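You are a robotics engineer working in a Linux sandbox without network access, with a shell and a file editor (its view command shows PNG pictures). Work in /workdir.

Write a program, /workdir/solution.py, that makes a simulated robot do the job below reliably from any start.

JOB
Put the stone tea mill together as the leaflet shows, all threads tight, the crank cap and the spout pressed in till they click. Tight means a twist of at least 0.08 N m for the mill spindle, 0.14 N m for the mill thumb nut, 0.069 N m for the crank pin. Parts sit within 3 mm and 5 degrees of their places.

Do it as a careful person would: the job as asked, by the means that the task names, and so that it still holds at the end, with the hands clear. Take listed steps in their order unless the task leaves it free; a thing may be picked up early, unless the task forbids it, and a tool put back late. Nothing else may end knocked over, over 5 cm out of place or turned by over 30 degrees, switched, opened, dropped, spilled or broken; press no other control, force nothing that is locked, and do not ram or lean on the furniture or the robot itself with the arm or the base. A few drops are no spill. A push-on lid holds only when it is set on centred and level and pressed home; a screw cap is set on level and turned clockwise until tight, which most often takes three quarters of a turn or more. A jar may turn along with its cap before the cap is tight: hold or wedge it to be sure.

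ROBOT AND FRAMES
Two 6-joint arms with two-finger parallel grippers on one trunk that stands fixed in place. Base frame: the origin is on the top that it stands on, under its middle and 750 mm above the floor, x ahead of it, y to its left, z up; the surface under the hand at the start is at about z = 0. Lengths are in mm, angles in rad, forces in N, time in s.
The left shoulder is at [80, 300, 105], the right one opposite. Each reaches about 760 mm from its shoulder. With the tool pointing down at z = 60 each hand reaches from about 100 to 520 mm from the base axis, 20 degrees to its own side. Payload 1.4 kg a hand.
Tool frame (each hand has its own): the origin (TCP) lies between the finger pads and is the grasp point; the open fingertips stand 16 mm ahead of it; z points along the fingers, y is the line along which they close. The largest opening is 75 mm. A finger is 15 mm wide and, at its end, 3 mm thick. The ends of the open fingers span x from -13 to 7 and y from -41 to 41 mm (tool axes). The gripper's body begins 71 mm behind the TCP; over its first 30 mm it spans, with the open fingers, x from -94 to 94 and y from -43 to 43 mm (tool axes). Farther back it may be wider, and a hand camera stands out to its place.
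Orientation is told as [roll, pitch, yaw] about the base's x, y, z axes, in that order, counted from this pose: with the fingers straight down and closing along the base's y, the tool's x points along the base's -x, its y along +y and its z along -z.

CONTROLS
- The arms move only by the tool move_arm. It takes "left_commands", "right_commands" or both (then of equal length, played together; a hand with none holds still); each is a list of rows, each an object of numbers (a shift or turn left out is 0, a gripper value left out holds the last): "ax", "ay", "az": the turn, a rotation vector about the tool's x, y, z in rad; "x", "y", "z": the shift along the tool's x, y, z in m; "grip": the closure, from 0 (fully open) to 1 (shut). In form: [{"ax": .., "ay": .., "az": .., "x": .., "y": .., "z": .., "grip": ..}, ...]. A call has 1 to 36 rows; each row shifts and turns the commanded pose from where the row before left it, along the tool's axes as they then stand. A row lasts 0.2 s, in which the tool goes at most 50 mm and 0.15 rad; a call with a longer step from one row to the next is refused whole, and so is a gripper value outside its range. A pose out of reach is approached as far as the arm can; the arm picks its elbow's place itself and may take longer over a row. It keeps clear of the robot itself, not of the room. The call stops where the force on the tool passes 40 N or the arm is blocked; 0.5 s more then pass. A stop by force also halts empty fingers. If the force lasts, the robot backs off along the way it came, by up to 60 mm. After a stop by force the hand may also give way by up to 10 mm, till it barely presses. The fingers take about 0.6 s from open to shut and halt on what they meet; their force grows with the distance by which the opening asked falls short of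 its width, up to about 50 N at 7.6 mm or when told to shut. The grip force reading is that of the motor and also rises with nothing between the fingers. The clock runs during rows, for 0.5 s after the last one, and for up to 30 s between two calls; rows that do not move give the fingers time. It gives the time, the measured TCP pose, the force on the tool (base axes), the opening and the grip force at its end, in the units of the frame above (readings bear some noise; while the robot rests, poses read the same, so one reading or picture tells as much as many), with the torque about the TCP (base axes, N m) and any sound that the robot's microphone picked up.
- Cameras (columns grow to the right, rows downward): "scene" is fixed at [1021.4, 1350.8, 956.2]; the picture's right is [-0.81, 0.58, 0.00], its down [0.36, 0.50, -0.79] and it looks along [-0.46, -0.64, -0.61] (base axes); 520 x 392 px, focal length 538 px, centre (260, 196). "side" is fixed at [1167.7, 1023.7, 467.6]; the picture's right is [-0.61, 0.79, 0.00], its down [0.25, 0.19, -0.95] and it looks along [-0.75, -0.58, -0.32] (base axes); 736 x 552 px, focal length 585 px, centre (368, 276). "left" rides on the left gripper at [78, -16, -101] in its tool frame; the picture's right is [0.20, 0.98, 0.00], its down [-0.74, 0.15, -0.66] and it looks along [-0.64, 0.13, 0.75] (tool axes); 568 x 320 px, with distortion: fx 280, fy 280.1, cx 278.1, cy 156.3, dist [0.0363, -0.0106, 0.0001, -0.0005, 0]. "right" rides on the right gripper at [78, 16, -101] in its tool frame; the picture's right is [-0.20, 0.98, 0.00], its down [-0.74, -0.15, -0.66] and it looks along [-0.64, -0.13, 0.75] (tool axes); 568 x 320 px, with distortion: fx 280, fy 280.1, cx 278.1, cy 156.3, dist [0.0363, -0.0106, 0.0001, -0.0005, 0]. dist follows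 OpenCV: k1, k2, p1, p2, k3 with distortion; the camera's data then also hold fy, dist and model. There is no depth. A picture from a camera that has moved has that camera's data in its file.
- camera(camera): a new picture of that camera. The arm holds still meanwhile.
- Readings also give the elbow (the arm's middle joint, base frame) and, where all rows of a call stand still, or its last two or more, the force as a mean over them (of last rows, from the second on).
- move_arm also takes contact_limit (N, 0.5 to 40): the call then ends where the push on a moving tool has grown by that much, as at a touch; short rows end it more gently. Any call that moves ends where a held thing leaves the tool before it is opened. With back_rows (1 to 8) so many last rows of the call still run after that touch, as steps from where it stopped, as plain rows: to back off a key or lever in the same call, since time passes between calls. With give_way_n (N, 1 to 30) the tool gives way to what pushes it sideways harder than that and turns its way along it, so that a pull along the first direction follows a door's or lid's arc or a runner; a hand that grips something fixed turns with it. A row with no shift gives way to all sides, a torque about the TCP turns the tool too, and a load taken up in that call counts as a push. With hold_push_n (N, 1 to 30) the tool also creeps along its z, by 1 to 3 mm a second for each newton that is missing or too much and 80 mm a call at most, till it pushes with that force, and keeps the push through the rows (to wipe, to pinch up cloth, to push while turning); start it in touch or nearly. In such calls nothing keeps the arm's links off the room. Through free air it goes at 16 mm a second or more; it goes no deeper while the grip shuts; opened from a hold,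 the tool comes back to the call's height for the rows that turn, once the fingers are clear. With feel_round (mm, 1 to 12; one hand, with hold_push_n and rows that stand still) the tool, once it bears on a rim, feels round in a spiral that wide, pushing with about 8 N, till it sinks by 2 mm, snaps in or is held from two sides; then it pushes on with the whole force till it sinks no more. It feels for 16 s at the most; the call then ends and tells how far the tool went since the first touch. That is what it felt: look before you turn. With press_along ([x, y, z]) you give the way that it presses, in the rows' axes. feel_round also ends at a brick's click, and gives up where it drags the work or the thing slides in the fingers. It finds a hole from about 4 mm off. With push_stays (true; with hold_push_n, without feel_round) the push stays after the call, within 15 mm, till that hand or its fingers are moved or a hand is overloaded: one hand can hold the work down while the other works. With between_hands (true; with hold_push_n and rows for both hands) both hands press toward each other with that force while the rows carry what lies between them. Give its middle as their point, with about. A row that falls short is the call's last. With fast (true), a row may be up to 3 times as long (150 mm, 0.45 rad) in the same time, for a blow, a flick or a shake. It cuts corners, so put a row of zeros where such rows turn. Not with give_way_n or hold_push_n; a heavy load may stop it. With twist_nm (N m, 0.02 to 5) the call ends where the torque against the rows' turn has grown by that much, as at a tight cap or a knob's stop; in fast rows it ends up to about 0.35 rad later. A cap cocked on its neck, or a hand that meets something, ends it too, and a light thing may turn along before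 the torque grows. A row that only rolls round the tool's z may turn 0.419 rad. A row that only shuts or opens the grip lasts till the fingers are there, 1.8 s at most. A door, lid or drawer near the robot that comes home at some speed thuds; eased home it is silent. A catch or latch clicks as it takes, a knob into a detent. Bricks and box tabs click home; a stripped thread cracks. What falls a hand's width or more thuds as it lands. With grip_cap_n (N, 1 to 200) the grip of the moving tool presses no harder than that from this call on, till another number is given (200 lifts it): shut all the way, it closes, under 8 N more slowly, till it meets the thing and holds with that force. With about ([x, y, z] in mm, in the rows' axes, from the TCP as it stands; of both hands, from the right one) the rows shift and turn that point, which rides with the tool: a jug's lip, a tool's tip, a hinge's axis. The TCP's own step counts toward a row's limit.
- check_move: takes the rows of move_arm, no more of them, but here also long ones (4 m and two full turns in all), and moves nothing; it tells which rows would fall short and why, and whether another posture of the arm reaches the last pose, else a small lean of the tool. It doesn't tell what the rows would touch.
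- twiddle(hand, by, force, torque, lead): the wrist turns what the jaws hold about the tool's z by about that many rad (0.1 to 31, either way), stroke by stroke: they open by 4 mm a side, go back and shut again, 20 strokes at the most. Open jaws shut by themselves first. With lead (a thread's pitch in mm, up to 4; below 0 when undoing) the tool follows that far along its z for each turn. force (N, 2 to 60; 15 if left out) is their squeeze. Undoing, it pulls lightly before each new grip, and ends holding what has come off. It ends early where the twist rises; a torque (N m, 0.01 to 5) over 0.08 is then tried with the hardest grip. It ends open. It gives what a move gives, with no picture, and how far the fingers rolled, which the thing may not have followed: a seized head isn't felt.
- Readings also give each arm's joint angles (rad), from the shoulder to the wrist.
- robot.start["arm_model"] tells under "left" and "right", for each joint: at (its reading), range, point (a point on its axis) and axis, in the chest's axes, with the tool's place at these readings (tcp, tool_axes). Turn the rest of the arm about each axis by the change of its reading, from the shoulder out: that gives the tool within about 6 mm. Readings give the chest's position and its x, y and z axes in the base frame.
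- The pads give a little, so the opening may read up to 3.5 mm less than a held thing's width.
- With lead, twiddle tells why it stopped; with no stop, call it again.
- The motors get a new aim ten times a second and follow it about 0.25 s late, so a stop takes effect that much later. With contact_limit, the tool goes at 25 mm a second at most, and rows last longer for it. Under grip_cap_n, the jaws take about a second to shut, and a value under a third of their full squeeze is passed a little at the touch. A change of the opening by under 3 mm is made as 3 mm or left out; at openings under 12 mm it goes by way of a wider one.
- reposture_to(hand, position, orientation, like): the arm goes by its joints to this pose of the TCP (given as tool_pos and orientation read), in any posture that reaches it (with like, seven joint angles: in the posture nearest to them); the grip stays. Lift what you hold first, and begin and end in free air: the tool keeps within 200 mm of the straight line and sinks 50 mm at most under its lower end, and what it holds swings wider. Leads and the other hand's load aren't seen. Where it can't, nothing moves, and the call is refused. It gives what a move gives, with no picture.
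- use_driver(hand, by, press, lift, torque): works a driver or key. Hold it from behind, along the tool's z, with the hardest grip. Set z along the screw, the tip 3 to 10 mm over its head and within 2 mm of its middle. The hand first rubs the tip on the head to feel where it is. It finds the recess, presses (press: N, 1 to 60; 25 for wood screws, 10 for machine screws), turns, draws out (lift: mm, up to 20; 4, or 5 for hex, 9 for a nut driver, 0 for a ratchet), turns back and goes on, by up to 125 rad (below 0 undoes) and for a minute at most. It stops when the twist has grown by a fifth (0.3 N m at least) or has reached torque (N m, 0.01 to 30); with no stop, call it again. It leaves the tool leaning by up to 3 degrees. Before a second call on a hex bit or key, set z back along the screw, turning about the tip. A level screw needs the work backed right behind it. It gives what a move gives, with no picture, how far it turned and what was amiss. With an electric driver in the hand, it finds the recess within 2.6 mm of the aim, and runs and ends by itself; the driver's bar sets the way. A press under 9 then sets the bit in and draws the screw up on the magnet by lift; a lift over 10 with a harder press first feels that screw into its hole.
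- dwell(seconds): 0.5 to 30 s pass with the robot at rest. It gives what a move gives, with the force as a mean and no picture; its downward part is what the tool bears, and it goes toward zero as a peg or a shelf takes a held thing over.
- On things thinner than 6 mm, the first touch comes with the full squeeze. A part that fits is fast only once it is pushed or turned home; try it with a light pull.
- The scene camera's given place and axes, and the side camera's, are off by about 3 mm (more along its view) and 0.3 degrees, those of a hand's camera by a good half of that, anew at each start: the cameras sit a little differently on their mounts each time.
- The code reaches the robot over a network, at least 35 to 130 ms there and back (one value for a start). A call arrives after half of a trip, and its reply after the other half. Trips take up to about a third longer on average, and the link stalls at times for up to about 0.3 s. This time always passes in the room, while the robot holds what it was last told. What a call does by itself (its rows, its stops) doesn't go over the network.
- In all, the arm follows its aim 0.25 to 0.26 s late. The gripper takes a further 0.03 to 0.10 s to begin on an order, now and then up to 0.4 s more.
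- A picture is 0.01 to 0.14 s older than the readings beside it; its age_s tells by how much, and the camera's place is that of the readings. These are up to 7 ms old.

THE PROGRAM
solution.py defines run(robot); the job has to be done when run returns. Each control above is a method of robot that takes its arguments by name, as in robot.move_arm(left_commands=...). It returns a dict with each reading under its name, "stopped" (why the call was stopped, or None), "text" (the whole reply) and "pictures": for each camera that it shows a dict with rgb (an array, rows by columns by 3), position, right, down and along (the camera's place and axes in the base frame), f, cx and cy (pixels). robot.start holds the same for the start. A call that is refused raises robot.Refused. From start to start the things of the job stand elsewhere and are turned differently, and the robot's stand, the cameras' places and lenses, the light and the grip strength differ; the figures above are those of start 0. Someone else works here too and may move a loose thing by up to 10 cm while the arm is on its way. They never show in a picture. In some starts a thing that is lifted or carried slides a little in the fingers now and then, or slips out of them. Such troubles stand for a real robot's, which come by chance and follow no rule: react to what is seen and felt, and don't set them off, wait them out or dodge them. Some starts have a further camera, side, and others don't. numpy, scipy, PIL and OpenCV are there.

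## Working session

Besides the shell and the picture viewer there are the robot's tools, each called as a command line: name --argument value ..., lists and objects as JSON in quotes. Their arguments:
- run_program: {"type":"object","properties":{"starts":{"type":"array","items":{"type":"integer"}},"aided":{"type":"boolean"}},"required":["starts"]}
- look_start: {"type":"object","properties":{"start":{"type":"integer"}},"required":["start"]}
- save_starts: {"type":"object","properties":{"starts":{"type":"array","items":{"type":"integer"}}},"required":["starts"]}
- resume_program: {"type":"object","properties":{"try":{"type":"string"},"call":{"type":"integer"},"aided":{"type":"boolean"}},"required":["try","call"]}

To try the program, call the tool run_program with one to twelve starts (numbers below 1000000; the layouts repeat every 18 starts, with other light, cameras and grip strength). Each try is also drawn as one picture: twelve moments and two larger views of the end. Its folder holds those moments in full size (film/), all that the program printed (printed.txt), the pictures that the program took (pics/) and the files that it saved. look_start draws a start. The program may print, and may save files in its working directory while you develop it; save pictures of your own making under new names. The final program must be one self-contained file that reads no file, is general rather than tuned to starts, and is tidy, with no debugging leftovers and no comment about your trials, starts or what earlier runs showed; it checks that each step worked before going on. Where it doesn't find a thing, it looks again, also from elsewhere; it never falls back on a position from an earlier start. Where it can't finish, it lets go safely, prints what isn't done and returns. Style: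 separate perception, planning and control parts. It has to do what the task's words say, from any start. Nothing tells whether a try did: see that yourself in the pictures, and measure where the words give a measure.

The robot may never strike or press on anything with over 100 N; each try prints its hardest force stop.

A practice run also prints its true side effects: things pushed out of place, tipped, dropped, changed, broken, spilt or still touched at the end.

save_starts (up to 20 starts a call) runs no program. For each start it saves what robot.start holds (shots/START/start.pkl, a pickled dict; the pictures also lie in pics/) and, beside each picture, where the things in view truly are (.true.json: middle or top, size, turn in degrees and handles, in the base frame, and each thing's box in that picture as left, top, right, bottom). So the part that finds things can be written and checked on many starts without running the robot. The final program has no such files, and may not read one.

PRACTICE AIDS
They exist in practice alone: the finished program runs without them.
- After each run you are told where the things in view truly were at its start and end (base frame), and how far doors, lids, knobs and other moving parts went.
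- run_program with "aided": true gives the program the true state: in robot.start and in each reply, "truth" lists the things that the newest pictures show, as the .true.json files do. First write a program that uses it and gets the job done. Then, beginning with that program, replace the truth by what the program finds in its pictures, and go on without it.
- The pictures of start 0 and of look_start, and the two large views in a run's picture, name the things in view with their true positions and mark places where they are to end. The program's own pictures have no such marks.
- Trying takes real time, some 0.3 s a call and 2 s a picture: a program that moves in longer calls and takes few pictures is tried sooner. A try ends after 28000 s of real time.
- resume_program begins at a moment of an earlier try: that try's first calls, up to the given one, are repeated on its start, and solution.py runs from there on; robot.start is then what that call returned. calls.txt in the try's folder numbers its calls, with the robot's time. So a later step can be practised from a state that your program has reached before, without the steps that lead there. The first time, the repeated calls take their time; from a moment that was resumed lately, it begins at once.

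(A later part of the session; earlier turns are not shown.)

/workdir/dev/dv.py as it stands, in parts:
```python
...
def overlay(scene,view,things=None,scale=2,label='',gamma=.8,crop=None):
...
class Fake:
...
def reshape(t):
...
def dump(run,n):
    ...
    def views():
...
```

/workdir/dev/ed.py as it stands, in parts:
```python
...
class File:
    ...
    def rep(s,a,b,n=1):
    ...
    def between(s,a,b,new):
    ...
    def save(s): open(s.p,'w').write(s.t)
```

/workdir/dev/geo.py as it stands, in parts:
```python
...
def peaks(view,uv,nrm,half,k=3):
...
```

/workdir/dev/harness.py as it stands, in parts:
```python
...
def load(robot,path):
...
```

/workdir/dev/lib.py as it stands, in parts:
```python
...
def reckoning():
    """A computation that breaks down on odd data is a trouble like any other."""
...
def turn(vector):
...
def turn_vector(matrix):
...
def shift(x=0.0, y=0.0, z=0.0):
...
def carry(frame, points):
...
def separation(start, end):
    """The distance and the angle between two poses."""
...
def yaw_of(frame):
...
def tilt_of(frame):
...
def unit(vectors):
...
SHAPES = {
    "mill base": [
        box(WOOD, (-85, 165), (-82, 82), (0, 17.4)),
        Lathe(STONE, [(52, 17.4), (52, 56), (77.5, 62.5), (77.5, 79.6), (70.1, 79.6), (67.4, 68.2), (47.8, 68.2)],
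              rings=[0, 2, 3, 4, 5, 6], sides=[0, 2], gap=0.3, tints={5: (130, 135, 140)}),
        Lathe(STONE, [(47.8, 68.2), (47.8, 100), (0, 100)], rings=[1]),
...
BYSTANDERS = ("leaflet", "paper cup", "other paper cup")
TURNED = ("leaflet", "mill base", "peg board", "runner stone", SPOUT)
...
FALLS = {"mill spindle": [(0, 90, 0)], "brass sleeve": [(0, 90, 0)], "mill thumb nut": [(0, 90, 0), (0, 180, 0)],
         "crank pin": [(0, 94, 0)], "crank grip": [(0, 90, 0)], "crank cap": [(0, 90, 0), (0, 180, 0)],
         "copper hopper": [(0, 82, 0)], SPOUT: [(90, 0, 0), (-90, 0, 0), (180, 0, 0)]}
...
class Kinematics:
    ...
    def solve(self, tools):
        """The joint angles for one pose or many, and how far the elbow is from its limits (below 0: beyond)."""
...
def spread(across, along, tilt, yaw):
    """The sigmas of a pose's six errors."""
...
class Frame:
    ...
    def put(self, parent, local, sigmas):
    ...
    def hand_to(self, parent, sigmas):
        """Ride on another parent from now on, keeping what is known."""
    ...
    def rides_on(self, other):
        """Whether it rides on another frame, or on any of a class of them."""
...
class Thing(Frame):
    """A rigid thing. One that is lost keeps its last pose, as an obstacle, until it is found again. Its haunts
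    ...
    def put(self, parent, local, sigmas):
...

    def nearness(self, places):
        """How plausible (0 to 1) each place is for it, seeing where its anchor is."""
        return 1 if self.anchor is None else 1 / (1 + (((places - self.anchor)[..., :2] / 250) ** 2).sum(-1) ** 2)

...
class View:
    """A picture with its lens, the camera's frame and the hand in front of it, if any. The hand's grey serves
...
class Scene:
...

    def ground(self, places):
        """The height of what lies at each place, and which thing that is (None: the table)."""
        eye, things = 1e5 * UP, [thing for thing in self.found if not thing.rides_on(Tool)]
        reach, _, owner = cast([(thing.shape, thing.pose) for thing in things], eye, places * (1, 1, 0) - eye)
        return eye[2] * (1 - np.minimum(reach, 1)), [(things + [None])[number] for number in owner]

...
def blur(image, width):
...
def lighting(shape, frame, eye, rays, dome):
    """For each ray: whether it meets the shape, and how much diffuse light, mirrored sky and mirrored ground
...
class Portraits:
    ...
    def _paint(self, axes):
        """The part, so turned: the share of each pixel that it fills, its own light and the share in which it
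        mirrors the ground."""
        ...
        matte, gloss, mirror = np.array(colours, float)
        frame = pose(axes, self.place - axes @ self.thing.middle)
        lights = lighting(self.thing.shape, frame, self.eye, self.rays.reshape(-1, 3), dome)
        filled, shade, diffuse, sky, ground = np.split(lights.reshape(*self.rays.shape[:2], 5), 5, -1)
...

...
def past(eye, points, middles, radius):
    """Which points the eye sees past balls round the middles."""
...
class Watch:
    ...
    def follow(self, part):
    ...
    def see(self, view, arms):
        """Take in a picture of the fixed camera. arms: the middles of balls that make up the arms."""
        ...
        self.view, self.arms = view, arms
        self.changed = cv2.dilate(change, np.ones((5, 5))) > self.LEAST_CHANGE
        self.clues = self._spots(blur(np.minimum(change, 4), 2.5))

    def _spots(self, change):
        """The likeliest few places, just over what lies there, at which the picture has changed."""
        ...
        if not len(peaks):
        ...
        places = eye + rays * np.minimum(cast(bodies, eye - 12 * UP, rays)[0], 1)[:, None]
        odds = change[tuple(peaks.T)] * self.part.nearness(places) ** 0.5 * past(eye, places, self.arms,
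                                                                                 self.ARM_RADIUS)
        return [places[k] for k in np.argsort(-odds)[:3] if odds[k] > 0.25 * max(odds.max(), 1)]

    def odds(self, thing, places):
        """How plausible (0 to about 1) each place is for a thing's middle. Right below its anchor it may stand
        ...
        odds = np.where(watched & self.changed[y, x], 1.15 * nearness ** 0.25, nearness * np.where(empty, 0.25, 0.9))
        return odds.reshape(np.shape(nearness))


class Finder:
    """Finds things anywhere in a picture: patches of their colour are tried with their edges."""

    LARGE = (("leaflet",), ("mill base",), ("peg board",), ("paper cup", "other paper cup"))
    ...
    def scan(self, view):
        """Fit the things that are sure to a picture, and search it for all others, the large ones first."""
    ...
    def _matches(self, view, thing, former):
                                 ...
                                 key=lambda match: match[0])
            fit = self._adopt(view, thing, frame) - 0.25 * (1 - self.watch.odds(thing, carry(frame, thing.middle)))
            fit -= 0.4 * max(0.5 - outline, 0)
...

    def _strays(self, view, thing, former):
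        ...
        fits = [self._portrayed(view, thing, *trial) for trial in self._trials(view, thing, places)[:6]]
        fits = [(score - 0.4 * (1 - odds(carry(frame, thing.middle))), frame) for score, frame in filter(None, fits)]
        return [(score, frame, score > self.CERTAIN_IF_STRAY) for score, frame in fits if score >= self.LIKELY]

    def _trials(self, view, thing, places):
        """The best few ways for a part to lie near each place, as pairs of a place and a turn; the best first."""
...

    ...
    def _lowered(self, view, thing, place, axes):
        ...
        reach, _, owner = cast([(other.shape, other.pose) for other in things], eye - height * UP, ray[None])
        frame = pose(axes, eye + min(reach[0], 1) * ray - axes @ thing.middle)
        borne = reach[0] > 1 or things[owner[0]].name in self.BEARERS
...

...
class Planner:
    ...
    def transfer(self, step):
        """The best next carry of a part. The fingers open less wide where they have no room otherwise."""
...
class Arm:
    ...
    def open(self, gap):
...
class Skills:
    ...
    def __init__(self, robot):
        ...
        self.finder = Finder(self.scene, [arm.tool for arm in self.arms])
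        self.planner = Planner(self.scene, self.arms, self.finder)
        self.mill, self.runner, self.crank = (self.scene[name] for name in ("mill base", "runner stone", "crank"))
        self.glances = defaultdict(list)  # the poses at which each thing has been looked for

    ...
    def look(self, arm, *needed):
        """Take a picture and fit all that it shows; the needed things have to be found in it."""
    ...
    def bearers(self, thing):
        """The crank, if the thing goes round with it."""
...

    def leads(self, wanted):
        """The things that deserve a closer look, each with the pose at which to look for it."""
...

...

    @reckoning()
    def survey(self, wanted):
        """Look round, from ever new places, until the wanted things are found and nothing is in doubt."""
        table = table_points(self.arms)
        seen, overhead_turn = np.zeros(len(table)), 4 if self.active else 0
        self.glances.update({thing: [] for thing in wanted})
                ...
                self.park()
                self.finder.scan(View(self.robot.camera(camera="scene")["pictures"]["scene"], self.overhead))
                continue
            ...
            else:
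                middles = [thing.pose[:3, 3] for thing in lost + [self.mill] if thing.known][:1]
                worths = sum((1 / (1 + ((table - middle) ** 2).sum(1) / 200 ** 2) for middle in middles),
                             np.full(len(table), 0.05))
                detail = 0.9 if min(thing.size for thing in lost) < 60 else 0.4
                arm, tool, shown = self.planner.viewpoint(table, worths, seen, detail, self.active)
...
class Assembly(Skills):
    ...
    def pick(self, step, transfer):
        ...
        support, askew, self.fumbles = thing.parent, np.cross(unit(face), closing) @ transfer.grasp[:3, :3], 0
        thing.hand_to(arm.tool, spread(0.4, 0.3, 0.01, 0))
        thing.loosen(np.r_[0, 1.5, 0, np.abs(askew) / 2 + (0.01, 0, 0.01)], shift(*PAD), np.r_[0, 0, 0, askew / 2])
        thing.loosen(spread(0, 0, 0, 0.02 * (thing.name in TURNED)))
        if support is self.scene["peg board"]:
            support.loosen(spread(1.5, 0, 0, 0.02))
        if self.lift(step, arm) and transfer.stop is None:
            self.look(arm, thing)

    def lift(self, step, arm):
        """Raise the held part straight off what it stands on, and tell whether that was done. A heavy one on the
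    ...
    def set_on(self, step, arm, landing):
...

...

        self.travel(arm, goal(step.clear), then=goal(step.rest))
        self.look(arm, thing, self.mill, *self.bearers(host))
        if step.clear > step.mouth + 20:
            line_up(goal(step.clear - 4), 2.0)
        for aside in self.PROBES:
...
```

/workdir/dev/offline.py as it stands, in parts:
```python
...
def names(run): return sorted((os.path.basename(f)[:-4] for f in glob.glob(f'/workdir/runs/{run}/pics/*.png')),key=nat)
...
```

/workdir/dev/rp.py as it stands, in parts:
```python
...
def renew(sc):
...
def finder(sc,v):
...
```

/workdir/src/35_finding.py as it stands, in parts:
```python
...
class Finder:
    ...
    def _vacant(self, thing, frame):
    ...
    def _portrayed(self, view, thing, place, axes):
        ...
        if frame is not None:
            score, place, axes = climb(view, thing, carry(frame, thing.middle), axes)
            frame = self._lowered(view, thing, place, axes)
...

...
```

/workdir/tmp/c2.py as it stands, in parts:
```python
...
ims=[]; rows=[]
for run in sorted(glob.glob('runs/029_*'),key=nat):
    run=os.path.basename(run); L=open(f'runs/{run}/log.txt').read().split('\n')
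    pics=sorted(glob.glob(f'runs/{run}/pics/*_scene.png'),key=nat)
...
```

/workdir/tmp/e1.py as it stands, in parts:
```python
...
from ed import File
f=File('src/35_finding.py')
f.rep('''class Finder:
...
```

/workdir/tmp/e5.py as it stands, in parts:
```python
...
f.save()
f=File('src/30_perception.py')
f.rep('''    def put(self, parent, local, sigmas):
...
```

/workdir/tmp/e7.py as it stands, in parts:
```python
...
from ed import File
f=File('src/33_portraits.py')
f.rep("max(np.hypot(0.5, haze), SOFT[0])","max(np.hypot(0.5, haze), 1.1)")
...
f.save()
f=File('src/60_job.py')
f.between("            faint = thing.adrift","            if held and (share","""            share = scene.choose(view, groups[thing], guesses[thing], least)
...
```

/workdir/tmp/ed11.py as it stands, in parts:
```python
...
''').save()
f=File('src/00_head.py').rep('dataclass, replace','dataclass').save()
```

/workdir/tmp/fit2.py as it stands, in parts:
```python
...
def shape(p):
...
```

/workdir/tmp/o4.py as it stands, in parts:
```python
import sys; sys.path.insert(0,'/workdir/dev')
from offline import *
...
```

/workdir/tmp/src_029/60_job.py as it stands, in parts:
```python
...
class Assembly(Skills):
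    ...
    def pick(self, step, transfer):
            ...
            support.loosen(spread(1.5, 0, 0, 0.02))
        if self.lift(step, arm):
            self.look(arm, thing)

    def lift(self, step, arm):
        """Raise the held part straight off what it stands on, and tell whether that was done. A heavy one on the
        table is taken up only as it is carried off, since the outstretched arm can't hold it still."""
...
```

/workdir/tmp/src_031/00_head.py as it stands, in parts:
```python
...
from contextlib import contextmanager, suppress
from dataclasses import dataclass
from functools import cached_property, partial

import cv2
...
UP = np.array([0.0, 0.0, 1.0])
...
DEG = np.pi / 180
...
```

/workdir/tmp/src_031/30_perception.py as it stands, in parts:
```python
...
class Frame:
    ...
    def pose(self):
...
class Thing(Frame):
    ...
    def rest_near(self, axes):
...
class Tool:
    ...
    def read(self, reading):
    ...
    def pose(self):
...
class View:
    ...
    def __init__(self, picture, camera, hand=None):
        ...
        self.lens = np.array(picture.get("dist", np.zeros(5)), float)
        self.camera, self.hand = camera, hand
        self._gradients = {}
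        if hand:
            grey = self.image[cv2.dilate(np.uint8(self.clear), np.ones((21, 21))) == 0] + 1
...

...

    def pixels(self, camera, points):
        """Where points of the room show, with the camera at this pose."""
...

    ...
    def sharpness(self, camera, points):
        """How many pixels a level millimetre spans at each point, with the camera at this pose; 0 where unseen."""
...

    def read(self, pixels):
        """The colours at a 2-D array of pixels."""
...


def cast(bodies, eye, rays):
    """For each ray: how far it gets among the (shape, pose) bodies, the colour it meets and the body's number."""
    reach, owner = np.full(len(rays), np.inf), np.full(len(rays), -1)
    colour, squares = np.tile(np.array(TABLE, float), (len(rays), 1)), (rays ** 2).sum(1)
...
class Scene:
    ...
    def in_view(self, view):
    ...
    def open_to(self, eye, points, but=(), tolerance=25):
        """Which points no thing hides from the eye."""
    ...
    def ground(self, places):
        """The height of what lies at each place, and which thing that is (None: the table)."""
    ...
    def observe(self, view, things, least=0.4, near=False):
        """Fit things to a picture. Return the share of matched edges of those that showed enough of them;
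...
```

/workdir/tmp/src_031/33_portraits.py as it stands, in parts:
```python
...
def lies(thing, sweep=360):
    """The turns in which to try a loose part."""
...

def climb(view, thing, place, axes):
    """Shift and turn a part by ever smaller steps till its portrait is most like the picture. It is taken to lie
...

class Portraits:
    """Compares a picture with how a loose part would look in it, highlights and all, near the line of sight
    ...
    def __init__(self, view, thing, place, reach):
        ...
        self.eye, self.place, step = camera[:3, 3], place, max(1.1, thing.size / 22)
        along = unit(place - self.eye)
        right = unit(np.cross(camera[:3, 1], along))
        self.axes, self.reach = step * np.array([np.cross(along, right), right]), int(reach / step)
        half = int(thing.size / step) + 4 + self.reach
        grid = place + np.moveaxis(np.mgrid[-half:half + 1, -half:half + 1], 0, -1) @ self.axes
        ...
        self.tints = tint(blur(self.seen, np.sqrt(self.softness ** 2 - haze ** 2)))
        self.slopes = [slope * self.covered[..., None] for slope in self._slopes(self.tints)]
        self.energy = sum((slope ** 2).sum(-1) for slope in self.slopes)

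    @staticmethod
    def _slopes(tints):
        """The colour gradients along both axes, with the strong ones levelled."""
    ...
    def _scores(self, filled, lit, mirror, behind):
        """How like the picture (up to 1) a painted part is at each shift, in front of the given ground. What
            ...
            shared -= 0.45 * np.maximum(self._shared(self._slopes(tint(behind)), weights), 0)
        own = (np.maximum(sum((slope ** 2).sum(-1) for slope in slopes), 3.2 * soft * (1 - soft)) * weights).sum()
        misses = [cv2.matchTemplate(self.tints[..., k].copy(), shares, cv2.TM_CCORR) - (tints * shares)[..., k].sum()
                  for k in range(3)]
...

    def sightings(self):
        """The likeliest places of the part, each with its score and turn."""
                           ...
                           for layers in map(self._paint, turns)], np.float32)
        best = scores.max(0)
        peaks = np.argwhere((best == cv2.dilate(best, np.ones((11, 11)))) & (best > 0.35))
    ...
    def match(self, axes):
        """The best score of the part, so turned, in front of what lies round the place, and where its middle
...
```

```bash
cd /workdir; cat > tmp/e2.py <<'E'
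import sys; sys.path.insert(0,'/workdir/dev')
from ed import File
f=File('src/00_head.py')
f.rep('''from dataclasses import dataclass
from functools import cached_property, partial
''','''from copy import copy
from dataclasses import dataclass
from functools import cached_property, partial
from types import SimpleNamespace
''').save()
f=File('src/30_perception.py')
f.rep('''    def pixels(self, camera, points):''','''    def frozen(self):
        """The same picture, with its camera staying where it is now."""
        view = copy(self)
        view.camera, view._gradients = SimpleNamespace(pose=self.camera.pose), {}
        return view

    def pixels(self, camera, points):''').save()
f=File('src/33_portraits.py')
f.between('def climb(','class Portraits:','''def agree(portraits, axes):
    """The mean score of a part, so turned, in the portraits of one place, and where its middle is then."""
    scores, middles = zip(*(one.match(axes) for one in portraits))
    across, place = [np.eye(3) - np.outer(one.along, one.along) for one in portraits], portraits[0].place
    pull = sum(one @ (middle - place) for one, middle in zip(across, middles))
    return np.mean(scores), place + np.linalg.solve(sum(across) + 0.02 * np.eye(3), pull)


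def climb(views, thing, place, axes):
    """Shift and turn a part by ever smaller steps till its portraits are most like the pictures. It is taken to
    lie flat unless it clearly looks tilted, which several pictures show better than one."""
    ways = np.kron(np.eye(3)[:3 if thing.name in TURNED else 2], [[1], [-1]])
    for step in np.array([16, 8, 4, 2]) * DEG:
        portraits = [Portraits(view, thing, place, 3.5) for view in views]
        score, place = agree(portraits, axes)
        for way in [*ways, *ways]:
            other, middle = agree(portraits, axes @ turn(step * way))
            if other > score + 0.002:
                score, place, axes = other, middle, axes @ turn(step * way)
    rest = thing.rest_near(axes)[:3, :3]
    flat = turn(UP * yaw_of(axes @ rest.T)) @ rest
    other, middle = agree(portraits, flat)
    tilted = other < score - 0.05 and np.linalg.norm(turn_vector(flat.T @ axes)) > 20 * DEG / len(views) ** 0.5
    return (score, place, axes) if tilted else (score, middle, flat)


''')
f.rep('''        along = unit(place - self.eye)
        right = unit(np.cross(camera[:3, 1], along))
        self.axes, self.reach = step * np.array([np.cross(along, right), right]), int(reach / step)
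''','''        self.along = unit(place - self.eye)
        right = unit(np.cross(camera[:3, 1], self.along))
        self.axes, self.reach = step * np.array([np.cross(self.along, right), right]), int(reach / step)
''')
f.between('''    def sightings(self):''','''        best = scores.max(0)''','''    def _charts(self, turns):
        """For each turn the scores at all shifts, on a dark or on a light ground."""
        grounds = np.percentile(self.seen[self.covered], (20, 80), axis=0)
        return np.array([np.max([self._scores(*layers, ground) for ground in grounds], 0)
                         for layers in map(self._paint, turns)], np.float32)

    def votes(self, turns, middles):
        """The scores of the part in each turn, with its middle at or near each of that turn's row of places."""
        rays = middles - self.eye
        offsets = rays * ((self.place - self.eye) @ self.along / (rays @ self.along))[..., None] + self.eye - self.place
        cells = np.round(offsets @ np.linalg.pinv(self.axes) + self.reach).astype(int).clip(0, 2 * self.reach)
        return np.array([cv2.dilate(chart, np.ones((3, 3)))[tuple(row.T)]
                         for chart, row in zip(self._charts(turns), cells)])

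    def sightings(self):
        """The likeliest places of the part, each with its score and turn."""
        turns = lies(self.thing, 180)
        scores = self._charts(turns)
''')
f.t=f.t.rstrip('\n')+'''


class Clue:
    """A place near which a lost part seems to have come down. Pictures from several sides vote on how it lies
    there, flat or leaning."""

    LEANS = [turn(UP * yaw * DEG) @ turn((0, tilt * DEG, 0)) for tilt in (22, 45, 68, 112) for yaw in range(0, 360, 24)]

    def __init__(self, scene, thing, place):
        self.scene, self.thing, self.place, self.views = scene, thing, place, []
        self.turns = np.array(lies(thing) + self.LEANS)
        spots = place + np.mgrid[-28:29:2, -28:29:2, :1].reshape(3, -1).T
        spots[:, 2] = scene.ground(spots)[0]
        heights = -((thing.corners - thing.middle) @ self.turns[:, 2].T).min(0)
        self.middles, self.votes = spots + heights[:, None, None] * UP, 0

    def add(self, view):
        """Count a picture's votes if it shows the place well and from a new side. Tell whether it does."""
        camera, place = view.camera.pose, self.place[None]
        sides = [unit(one.camera.pose[:3, 3] - self.place) for one in (view, *self.views)]
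        if (view.sharpness(camera, place)[0] < 0.45 or not self.scene.open_to(camera[:3, 3], place, tolerance=8)[0]
                or any(sides[0] @ side > np.cos(10 * DEG) for side in sides[1:])):
            return False
        self.views.append(view.frozen())
        self.votes += Portraits(view, self.thing, self.place + 8 * UP, 42).votes(self.turns, self.middles)
        return True

    def favourites(self):
        """For each turn the pose that has the most votes; the best first."""
        for k in np.argsort(-self.votes.max(1)):
            yield pose(self.turns[k], self.middles[k, self.votes[k].argmax()]) @ shift(*-self.thing.middle)

    def fit(self, frame):
        """The best score near a pose, and the pose that has it."""
        score, place, axes = climb(self.views[-4:], self.thing, carry(frame, self.thing.middle), frame[:3, :3])
        return score, pose(axes, place) @ shift(*-self.thing.middle)
'''
f.save()
f=File('src/35_finding.py')
f.rep("score, place, axes = climb(view, thing,","score, place, axes = climb([view], thing,")
f.save()
E
python3 tmp/e2.py; ./build.sh; cat > tmp/o5.py <<'E'
import sys; sys.path.insert(0,'/workdir/dev')
from offline import *
run='031_start116'; O,=pickle.load(open('tmp/o116.pkl','rb')); job=O.job; N=names(run); sp=job.scene['mill spindle']; sp.trust=0
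S=job.scene.state
for pl in job.finder.watch.clues+[np.array([366,-122,80.]),np.array([420,0,12.])]:
  cl=Clue(job.scene,sp,pl); print('CLUE',pl)
  for n in '069_right 080_left 134_left 169_left 252_right 061_right 065_right'.split():
    job.scene.state=S; v=O.view(n); job.scene.observe(v,[t for t in job.scene.in_view(v) if t.trust==2],.5)
    t0=time.time()
    if cl.add(v) and len(cl.views)>1:
        t1=time.time()
        fs=list(itertools.islice((f for f in cl.favourites() if job.finder._vacant(sp,f)),3)); R=[cl.fit(f) for f in fs]
        print(n,len(cl.views),'votes %.2f'%(cl.votes.max()/len(cl.views)),' | '.join('%.2f %s %s %d'%(s,carry(f,sp.middle).round(),f[:3,2].round(2),job.finder._vacant(sp,f)) for s,f in R),'%.1f+%.1fs'%(t1-t0,time.time()-t1))
    O.rest()
E
python3 tmp/o5.py
```

```text
CLUE [329.43  55.69  22.01]
080_left 2 votes 0.47 0.53 [328.  53.  44.] [-0.09 -0.3   0.95] 1 | 0.54 [328.  53.  44.] [-0.1  -0.3   0.95] 1 | 0.42 [334.  49.  43.] [-0.31  0.03  0.95] 1 1.4+2.2s
134_left 3 votes 0.44 0.50 [329.  54.  42.] [-0.1  -0.3   0.95] 1 | 0.50 [328.  54.  42.] [-0.09 -0.3   0.95] 1 | 0.48 [346.  87.  14.] [ 0.14 -0.89 -0.44] 0 1.4+3.6s
169_left 4 votes 0.44 0.49 [328.  55.  40.] [-0.04 -0.37  0.93] 1 | 0.47 [343.  86.  20.] [ 0.14 -0.9  -0.4 ] 1 | 0.41 [335.  47.  43.] [-0.37  0.08  0.93] 1 1.5+4.6s
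CLUE [322.93 105.46  22.05]
080_left 2 votes 0.46 0.49 [350. 102.  11.] [ 0.37  0.86 -0.34] 0 | 0.49 [354.  98.   1.] [ 0.03 -0.94 -0.34] 0 | 0.53 [350. 100.  11.] [-0.34 -0.88  0.34] 0 1.3+2.4s
169_left 3 votes 0.46 0.47 [351.  98.   9.] [0.19 0.98 0.  ] 0 | 0.45 [344.  88.  21.] [-0. -1.  0.] 1 | 0.51 [348.  98.  14.] [-0.31 -0.89  0.34] 0 1.4+3.4s
CLUE [335.94   5.79  21.97]
080_left 2 votes 0.52 0.51 [349. -20.  20.] [-1.    0.03  0.  ] 1 | 0.51 [344. -20.  26.] [ 1.   -0.03  0.  ] 1 | 0.50 [346. -20.  23.] [1. 0. 0.] 1 1.0+1.7s
134_left 3 votes 0.51 0.45 [349. -20.  17.] [-1.    0.03  0.  ] 0 | 0.46 [347. -20.  21.] [ 1.   -0.03  0.  ] 1 | 0.45 [346. -19.  22.] [1. 0. 0.] 1 1.0+2.4s
CLUE [ 366. -122.   80.]
061_right 2 votes 0.46 0.55 [ 348. -143.   84.] [0.11 0.79 0.6 ] 0 | 0.59 [ 359. -139.   78.] [-0.47 -0.88  0.  ] 0 | 0.61 [ 363. -134.   77.] [0.44 0.9  0.  ] 0 1.0+2.2s
065_right 3 votes 0.45 0.55 [371. -94.  78.] [-0.03  1.    0.  ] 0 | 0.60 [ 363. -132.   78.] [0.47 0.88 0.  ] 0 | 0.60 [ 360. -138.   79.] [-0.5  -0.87  0.  ] 0 1.4+2.9s
CLUE [420.   0.  12.]
134_left 2 votes 0.26 0.33 [422. -39.  -4.] [-0.14  0.27  0.95] 1 | 0.27 [424. -11.  28.] [-0.13 -0.36  0.92] 1 | 0.28 [453. -12.  20.] [-0.5  -0.36  0.79] 1 1.0+1.7s
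```

```bash
cd /workdir; cat > tmp/e3.py <<'E'
import sys; sys.path.insert(0,'/workdir/dev')
from ed import File
f=File('src/30_perception.py')
f.between('    def frozen(self):','    def pixels(self, camera','''    def frozen(self, bodies):
        """The same picture, with its camera staying where it is now and the edges of the bodies struck out."""
        view, camera = copy(self), self.camera.pose
        rays = self.rays(np.mgrid[:self.size[1], :self.size[0]][::-1].reshape(2, -1).T) @ camera[:3, :3].T
        depths = np.minimum(cast(bodies, camera[:3, 3], rays)[0], camera[2, 3] / np.maximum(-rays[:, 2], 0.01))
        creases = np.abs(cv2.Laplacian(depths.reshape(self.size[::-1]), -1)) > 0.5
        view.telling = 1 - cv2.dilate(np.float32(creases), np.ones((3, 3)))
        view.camera, view._gradients = SimpleNamespace(pose=camera), {}
        return view

''')
f.rep('''        self.camera, self.hand = camera, hand
        self._gradients = {}
''','''        self.camera, self.hand = camera, hand
        self.telling, self._gradients = np.ones(self.size[::-1], np.float32), {}
''')
f.between('    def read(self, pixels):','\n\ndef cast','''    def read(self, pixels, layer=None):
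        """The colours, or the values of another layer, at a 2-D array of pixels."""
        pixels = pixels.astype(np.float32)
        return cv2.remap(self.image if layer is None else layer, pixels[..., 0], pixels[..., 1], cv2.INTER_LINEAR,
                         borderMode=cv2.BORDER_REPLICATE)
''').save()
f=File('src/33_portraits.py')
f.rep('''        self.slopes = [slope * self.covered[..., None] for slope in self._slopes(self.tints)]
        self.energy = sum((slope ** 2).sum(-1) for slope in self.slopes)
''','''        self.telling = 0.2 + 0.8 * view.read(view.pixels(camera, grid), view.telling)
        slopes = [slope * self.covered[..., None] for slope in self._slopes(self.tints)]
        self.slopes = [slope * self.telling[..., None] for slope in slopes]
        self.energy = sum((slope ** 2).sum(-1) for slope in slopes) * self.telling
''')
f.rep('''        own = (np.maximum(sum((slope ** 2).sum(-1) for slope in slopes), 3.2 * soft * (1 - soft)) * weights).sum()
''','''        own = np.maximum(sum((slope ** 2).sum(-1) for slope in slopes), 3.2 * soft * (1 - soft)) * weights
        own = cv2.matchTemplate(0.25 + 0.75 * self.telling, own, cv2.TM_CCORR)
''')
f.rep('''        self.views.append(view.frozen())
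        self.votes += Portraits(view, self.thing,''','''        self.views.append(view.frozen([(other.shape, other.pose) for other in self.scene.in_view(view)
                                       if other is not self.thing]))
        self.votes += Portraits(self.views[-1], self.thing,''')
f.save()
E
python3 tmp/e3.py; ./build.sh; sed -i 's/^run=\(.*\); O,=pickle.load(open(.tmp\/o116.pkl.,.rb.));/run=\1; O,=pickle.load(open("tmp\/o116.pkl","rb"));/' tmp/o5.py; python3 tmp/o5.py
```

```text
CLUE [329.43  55.69  22.01]
080_left 2 votes 0.49 0.55 [328.  53.  43.] [-0.09 -0.3   0.95] 1 | 0.56 [329.  53.  44.] [-0.17 -0.29  0.94] 1 | 0.57 [328.  53.  43.] [-0.1  -0.3   0.95] 1 1.4+2.2s
134_left 3 votes 0.48 0.51 [328.  55.  41.] [-0.04 -0.37  0.93] 1 | 0.53 [328.  54.  41.] [-0.09 -0.3   0.95] 1 | 0.46 [326.  55.  40.] [ 0.05 -0.38  0.92] 1 1.5+3.3s
169_left 4 votes 0.46 0.50 [328.  55.  40.] [-0.04 -0.37  0.93] 1 | 0.50 [329.  54.  40.] [-0.09 -0.3   0.95] 1 | 0.43 [335.  47.  43.] [-0.37  0.08  0.93] 1 1.4+4.4s
CLUE [322.93 105.46  22.05]
080_left 2 votes 0.37 0.41 [319.  92.  46.] [-0.1  -0.3   0.95] 1 | 0.28 [310.  88.  13.] [0.26 0.97 0.  ] 1 | 0.31 [312.  88.   7.] [-0.26 -0.97  0.  ] 0 1.5+2.2s
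169_left 3 votes 0.35 0.34 [324.  94.  40.] [-0.1  -0.3   0.95] 1 | 0.29 [311.  89.  10.] [0.26 0.97 0.  ] 0 | 0.32 [312.  90.   8.] [-0.26 -0.97  0.  ] 0 1.5+3.3s
CLUE [335.94   5.79  21.97]
080_left 2 votes 0.40 0.19 [307. -20.  41.] [0.41 0.48 0.77] 1 | 0.39 [348. -19.  21.] [-1.    0.03  0.  ] 1 | 0.39 [335. -19.  30.] [1.   0.07 0.  ] 1 1.4+2.2s
134_left 3 votes 0.39 0.35 [325. -18.  27.] [-1.  0.  0.] 1 | 0.33 [334. -18.  28.] [1. 0. 0.] 1 | 0.31 [343. -19.  25.] [ 1.   -0.03  0.  ] 1 1.5+3.3s
CLUE [ 366. -122.   80.]
061_right 2 votes 0.39 0.43 [ 367. -125.   79.] [-0.33 -0.95  0.  ] 0 | 0.46 [ 363. -135.   78.] [-0.44 -0.9   0.  ] 0 | 0.47 [ 364. -133.   77.] [0.5  0.87 0.  ] 0 1.5+2.2s
065_right 3 votes 0.39 0.44 [371. -95.  80.] [0. 1. 0.] 0 | 0.38 [ 363. -106.   85.] [-0.07  0.7   0.71] 0 | 0.28 [367. -92.  85.] [-0.14  0.99  0.  ] 1 1.5+3.3s
CLUE [420.   0.  12.]
134_left 2 votes 0.26 0.31 [422. -40.  -2.] [-0.14  0.27  0.95] 1 | 0.27 [424. -11.  28.] [-0.13 -0.36  0.92] 1 | 0.28 [453. -12.  20.] [-0.5  -0.36  0.79] 1 1.5+2.3s
```

```bash
cd /workdir; cat > tmp/e4.py <<'E'
import sys; sys.path.insert(0,'/workdir/dev')
from ed import File
f=File('src/30_perception.py')
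f.between('    def ground(self, places):','        reach, _, owner = cast([(thing.shape, thing.pose) for thing in things], eye, places','''    def ground(self, places, but=None):
        """The height of what lies at each place, and which thing that is (None: the table)."""
        eye, things = 1e5 * UP, [thing for thing in self.found if not thing.rides_on(Tool) and thing is not but]
''').save()
f=File('src/33_portraits.py')
f.between('class Clue:',None,'''class Clue:
    """A place near which a lost part seems to have come down. Pictures from several sides vote on how it lies
    there, flat or leaning."""

    LEANS = [turn(UP * yaw * DEG) @ turn((0, tilt * DEG, 0)) for tilt in (22, 45, 68, 112) for yaw in range(0, 360, 24)]

    def __init__(self, scene, thing, place):
        self.scene, self.thing, self.place = scene, thing, place
        self.views, self.votes, self.fits = [], 0, []
        self.turns = np.array(lies(thing) + self.LEANS)
        spots = place + np.mgrid[-28:29:2, -28:29:2, :1].reshape(3, -1).T
        spots[:, 2] = scene.ground(spots, thing)[0]
        self.middles = spots - ((thing.corners - thing.middle) @ self.turns[:, 2].T).min(0)[:, None, None] * UP

    def add(self, view, vacant):
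        """Count a picture's votes if it shows the place well and from a new side, and fit the part anew at the
        vacant poses that have the most."""
        camera, place, thing = view.camera.pose, self.place[None], self.thing
        sides = [unit(one.camera.pose[:3, 3] - self.place) for one in (view, *self.views)]
        if (view.sharpness(camera, place)[0] < 0.45 or not self.scene.open_to(camera[:3, 3], place, tolerance=8)[0]
                or any(sides[0] @ side > np.cos(10 * DEG) for side in sides[1:])):
            return
        self.views = self.views[-3:] + [view.frozen([(other.shape, other.pose) for other in self.scene.in_view(view)])]
        self.votes += Portraits(self.views[-1], thing, self.place + 8 * UP, 42).votes(self.turns, self.middles)
        if len(self.views) > 1:
            trials = ((self.middles[k, self.votes[k].argmax()], self.turns[k]) for k in np.argsort(-self.votes.max(1)))
            trials = itertools.islice((trial for trial in trials if vacant(thing.centred(*trial))), 4)
            fits = [climb(self.views, thing, *trial) for trial in trials]
            self.fits = [(score, thing.centred(*rest)) for score, *rest in fits if vacant(thing.centred(*rest))]
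''').save()
f=File('src/30_perception.py')
f.rep('''    def nearness(self, places):''','''    def centred(self, place, axes):
        """Its pose with its middle at a place."""
        return pose(axes, place - axes @ self.middle)

    def nearness(self, places):''').save()
f=File('src/33_portraits.py')
f.rep('''        frame = pose(axes, self.place - axes @ self.thing.middle)
        lights = lighting(self.thing.shape, frame, self.eye,''','''        frame = self.thing.centred(self.place, axes)
        lights = lighting(self.thing.shape, frame, self.eye,''').save()
f=File('src/35_finding.py')
f.rep("frame = pose(axes, eye + min(reach[0], 1) * ray - axes @ thing.middle)","frame = thing.centred(eye + min(reach[0], 1) * ray, axes)")
f.rep("self.changed = cv2.dilate(change, np.ones((5, 5))) > self.LEAST_CHANGE","self.changed = cv2.dilate(change, np.ones((3, 3))) > self.LEAST_CHANGE")
f.rep("self.clues = self._spots(blur(np.minimum(change, 4), 2.5))","self.clues = [Clue(self.scene, self.part, place) for place in self._spots(blur(np.minimum(change, 4), 2.5))]")
f.rep('''        odds = change[tuple(peaks.T)] * self.part.nearness(places) ** 0.5 * past(eye, places, self.arms,
                                                                                 self.ARM_RADIUS)
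''','''        odds = change[tuple(peaks.T)] * self.part.nearness(places) ** 0.5
        odds *= past(eye, places, self.arms, self.ARM_RADIUS)
''')
f.rep('''        return odds.reshape(np.shape(nearness))
''','''        return odds.reshape(np.shape(nearness))

    def doubt(self, thing, frame):
        """How implausible (about 0 to 1) a pose is for a thing."""
        return 1 - np.mean(self.odds(thing, carry(frame, (2 * thing.outline + thing.middle) / 3)))
''')
f.rep("- 0.25 * (1 - self.watch.odds(thing, carry(frame, thing.middle)))","- 0.25 * self.watch.doubt(thing, frame)")
f.rep("fits = [(score - 0.4 * (1 - odds(carry(frame, thing.middle))), frame) for score, frame in filter(None, fits)]","fits = [*filter(None, fits), *self._votes(view, thing)]\n        fits = [(score - 0.4 * self.watch.doubt(thing, frame), frame) for score, frame in fits]")
f.rep('''    def _trials(self, view, thing, places):''','''    def _votes(self, view, thing):
        """The scores and poses on which the pictures of each clue agree. The more they are, the less likeness
        it takes."""
        for clue in self.watch.clues * (thing is self.watch.part):
            clue.add(view, partial(self._vacant, thing))
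            for score, frame in clue.fits:
                yield self.LIKELY + 2 * (score - self.LEAST_LIKENESS[thing.name] / len(clue.views) ** 0.4), frame

    def _trials(self, view, thing, places):''')
f.save()
f=File('src/60_job.py')
f.between('    def leads(self, wanted):','    @reckoning()\n    def survey','''    def overview(self):
        return View(self.robot.camera(camera="scene")["pictures"]["scene"], self.overhead)

    def leads(self, wanted):
        """The things that deserve a closer look, each with the pose at which to look for it."""
        def glances(thing, frame):
            return sum(separation(frame, other)[0] < 50 for other in self.glances[thing])

        leads = [(thing, thing.pose, 2 if thing.name in BYSTANDERS else 3) for thing in self.scene.found
                 if thing.trust == Thing.SIGHTED and len(self.glances[thing]) < (6 if thing.name in BYSTANDERS else 12)]
        leads += [(clue.thing, shift(*clue.place), 4 - rank) for rank, clue in enumerate(self.watch.clues)
                  if clue.thing in wanted and clue.thing.trust < Thing.SURE]
        leads += [(thing, host.pose @ local, 1) for thing in wanted if thing.trust == Thing.LOST
                  for host, local in thing.haunts if not host.lost]
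        leads = [(thing, frame) for thing, frame, most in leads if glances(thing, frame) < most]
        return sorted(leads, key=lambda lead: (lead[0].name in BYSTANDERS, glances(*lead)))

''')
f.rep("seen, overhead_turn = np.zeros(len(table)), 4 if self.active else 0","seen, overhead_turn = np.zeros(len(table)), 4 if self.active and self.watch.part not in wanted else 0")
f.rep('''self.finder.scan(View(self.robot.camera(camera="scene")["pictures"]["scene"], self.overhead))''','self.finder.scan(self.overview())')
f.between('''                middles = [thing.pose[:3, 3] for thing in lost''','''                detail = ''','''                worths = np.full(len(table), 0.05)
                for thing in [thing for thing in lost + [self.mill] if thing.known][:1]:
                    middle = thing.pose[:3, 3] if thing.anchor is None else thing.anchor
                    worths += self.watch.odds(thing, table) / (1 + ((table - middle) ** 2).sum(1) / 200 ** 2)
''')
f.rep('''        self.planner = Planner(self.scene, self.arms, self.finder)
''','''        self.planner, self.watch = Planner(self.scene, self.arms, self.finder), self.finder.watch
''')
f.rep('''        thing.hand_to(arm.tool, spread(0.4, 0.3, 0.01, 0))
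''','''        thing.hand_to(arm.tool, spread(0.4, 0.3, 0.01, 0))
        self.watch.follow(thing)
''')
f.rep('''        if self.lift(step, arm) and transfer.stop is None:
            self.look(arm, thing)
''','''        if self.lift(step, arm):
            if transfer.stop is None:
                self.look(arm, thing)
            self.watch.see(self.overview(), self.finder.arms)
''')
f.rep('''        self.look(arm, thing, self.mill, *self.bearers(host))
        if step.clear''','''        self.look(arm, thing, self.mill, *self.bearers(host))
        self.watch.see(self.overview(), self.finder.arms)
        if step.clear''')
f.save()
E
python3 tmp/e4.py; ./build.sh; awk 'length>120' dev/lib.py; grep -n "def camera" -A12 dev/mock.py | head -40
```

```text
34:    def camera(s,camera): s.n+=1; s.t+=.1; return s.reply(pictures={camera:s.picture(camera)})
35-    def check_move(s,**k): s.n+=1; return s.reply()
36-    def move(s,n,T):
37-        D=T@inverse(s.P[n]); s.P[n]=T
38-        for m,h in s.on.items():
39-            if h==n or h=='crank' and n=='runner stone': s.move(m,D@s.P[m])
40-    def seat(s,n): st=BY[n]; return s.pose(st.host)@shift(*st.seat)
41-    def floor(s,n,T):
42-        """height at which part n stops at this place, and its support"""
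43-        if n in BY:
44-            st=BY[n]; S=s.seat(n); d=np.linalg.norm((T-S)[:2,3]); was=s.P[n][2,3]-S[2,3]
45-            if d<2.0+2*(n==SPOUT) or d<8 and 0<=was+1<st.mouth: return S[2,3]+(s.left.get(n,st.rest)),st.host
46-            if d<st.width/2+3 and was>0: return S[2,3]+st.mouth,None
```

```bash
cd /workdir; cat > tmp/c3.py <<'E'
import sys; sys.path.insert(0,'/workdir/dev')
from rp import *
cv2.setNumThreads(1)
cases=[]
for run in sorted(glob.glob('runs/029_*'),key=nat):
    run=os.path.basename(run); L=open(f'runs/{run}/log.txt').read().split('\n')
    for i,l in enumerate(L):
        if l.startswith('DROPPED'):
            n0=int(l.split()[-1]); nxt=[x for x in L[i:] if x.startswith('TRUTH') or x.startswith('END')][:1]
            m=nxt and re.search(r'^\w+ (\w+) call (\d+) \(\[(.*?)\]',nxt[0])
            if m:
                name=[k for k in SHAPES if k.endswith(m.group(1))][0]
                ns=[int(x.split()[0]) for x in L[i:] if re.match(r'\s*\d+\s+scan',x) and int(x.split()[0])<=int(m.group(2))]
                if name in FALLS and len(ns)>=3: cases.append((run,name,np.array(eval(m.group(3))),ns))
part=int(sys.argv[1]); rng=np.random.default_rng(0)
for run,name,P,ns in cases[part::2]:
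    cl=None; out=[]; im=None
    for n in ns:
        sc,v=dump(run,n); renew(sc)
        if not v.hand: continue
        t=sc[name]; t.trust=0; F=finder(sc,v)
        if v.sharpness(v.camera.pose,P[None])[0]<.45: continue
        sc.observe(v,[x for x in sc.in_view(v) if x.trust==2],.5)
        if cl is None:
            pl=P+np.r_[rng.normal(0,6,2),0]; pl[2]=sc.ground(pl[None],t)[0][0]+12; cl=Clue(sc,t,pl)
        cl.scene,cl.thing=sc,t; k=len(cl.views); cl.add(v,partial(F._vacant,t))
        if len(cl.views)>max(k,1):
            s,f=max(cl.fits,key=lambda x:x[0],default=(0,np.eye(4)))
            out.append('n%d %.2f/%.2f err %s tilt %.0f'%(len(cl.views),s,.56+2*(s-F.LEAST_LIKENESS[name]/len(cl.views)**.4),(carry(f,t.middle)-P).round().astype(int),tilt_of(f)/DEG))
            t.put(None,f,np.zeros(6)); u=v.pixels(v.camera.pose,P).astype(int).clip(40,v.size-40)
            im=overlay(sc,v,[t],label=f'{run[9:]} {n} {name.split()[-1]}',scale=2.5,crop=(u[0]-40,u[1]-40,u[0]+40,u[1]+40))
        if len(cl.views)>=3: break
    print(run[9:],name.split()[-1],P,' | '.join(out),flush=True)
    if im is not None: cv2.imwrite(f'tmp/c3_{run[9:]}_{ns[0]}.jpg',im)
E
rm -f tmp/c3_*.jpg; export OMP_NUM_THREADS=1; (timeout 560 python3 tmp/c3.py 0 > tmp/c3a.txt 2>&1 &); timeout 560 python3 tmp/c3.py 1 > tmp/c3b.txt 2>&1; sleep 15; cat tmp/c3a.txt tmp/c3b.txt
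```

```text
0 nut [404. 314.  18.] n2 0.00/-0.38 err [-404 -314  -10] tilt 0 | n3 0.00/-0.24 err [-404 -314  -10] tilt 0
1 sleeve [315.  64.   8.] n2 0.53/0.68 err [-10   6  -6] tilt 18 | n3 0.55/0.86 err [0 3 3] tilt 53
2 hopper [ 355. -342.   25.] n2 0.61/0.84 err [-3  0 -4] tilt 0
3 spout [180. 141.   9.] n2 0.81/1.11 err [-3  1  1] tilt 0 | n3 0.80/1.26 err [-4  1  0] tilt 0
4 nut [371. 444.  11.] n2 0.78/1.19 err [ 4  5 -1] tilt 18
5 nut [401. 338.  18.] n2 0.80/1.23 err [-3 -1  1] tilt 0 | n3 0.81/1.38 err [-3 -1  0] tilt 0
7 spout [ 189. -484.    9.] 
7 sleeve [ 415. -172.   11.] n2 0.76/1.15 err [3 2 0] tilt 90 | n3 0.76/1.28 err [ 3  2 -1] tilt 90
8 cap [146. -23.   8.] n2 0.81/1.25 err [-3  3  0] tilt 180 | n3 0.83/1.42 err [-3  3  0] tilt 180
9 cap [338. 435.  10.] n2 0.85/1.33 err [-7  5 -1] tilt 90 | n3 0.83/1.43 err [-7  5 -2] tilt 90
11 cap [200. -72.  10.] n2 0.83/1.29 err [-5 -1  1] tilt 90 | n3 0.83/1.42 err [-4 -1  0] tilt 90
1 pin [229. 142.  17.] n2 0.90/1.43 err [0 2 0] tilt 94 | n3 0.92/1.60 err [0 2 0] tilt 94
2 pin [222.  76.  43.] n2 0.76/1.14 err [-4 -1  0] tilt 0
3 cap [395. 330.  18.] n2 0.84/1.31 err [-3  0  0] tilt 0 | n3 0.84/1.44 err [-3  1  0] tilt 0
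4 nut [402. 378.  18.] n2 0.81/1.25 err [ 4  8 -1] tilt 0 | n3 0.81/1.38 err [4 7 0] tilt 0
4 cap [640. 566.  10.] 
5 cap [386. 467.  10.] n2 0.73/1.08 err [-2 -1 -1] tilt 90
7 pin [ 284. -157.   43.] n2 0.71/1.04 err [ 3  3 -3] tilt 0
8 nut [218.  89.  18.] n2 0.74/1.09 err [-2  4 -1] tilt 0 | n3 0.74/1.24 err [-2  4 -3] tilt 0
8 spout [418. 138.   9.] n2 0.85/1.19 err [-4  7 -1] tilt 158
11 spindle [ 334. -158.   40.] n2 0.58/0.77 err [-5 -1  0] tilt 0 | n3 0.55/0.87 err [-5 -1  0] tilt 0
12 cap [ 130. -152.   10.] n2 0.75/1.13 err [-1 -3  0] tilt 22 | n3 0.74/1.24 err [-1 -1 -1] tilt 90
```

```bash
cd /workdir; ls; wc -l src/*.py solution.py; cmp solution.py tmp/solution_031.py && echo same; cat build.sh; ps aux --sort=-%cpu | head -5
```

```text
build.sh
dev
keep
pics
runs
shots
solution.py
src
start0
tmp
    60 src/00_head.py
   221 src/10_geometry.py
   159 src/20_models.py
    59 src/25_kinematics.py
   599 src/30_perception.py
   189 src/33_portraits.py
   379 src/35_finding.py
   521 src/40_planning.py
   185 src/50_control.py
   619 src/60_job.py
  2854 solution.py
  5845 total
same
#!/bin/bash
# joins src/ into lib.py (for experiments) ; with "final" also into solution.py
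cd /workdir
python3 - "$@" <<'P'
import glob,sys
text='\n\n\n'.join(open(f).read().strip('\n') for f in sorted(glob.glob('src/*.py')))+'\n'
open('dev/lib.py','w').write(text)
if 'final' in sys.argv: open('solution.py','w').write(text)
P
USER       PID %CPU %MEM    VSZ   RSS TTY      STAT START   TIME COMMAND
root       443  0.6  0.0      0     0 ?        I    07:13   4:18 [kdamond.0]
root         1  0.6  0.3  67128 14112 ?        S<Ll 07:13   3:53 /process_api --firecracker-init --addr 0.0.0.0:2024 --max-ws-buffer-size 32768 --block-local-connections --log-vsock-port 5002 --control-vsock-port 5001 --listen-vsock-port 2024 --tcp-readiness-only --auth-required
```

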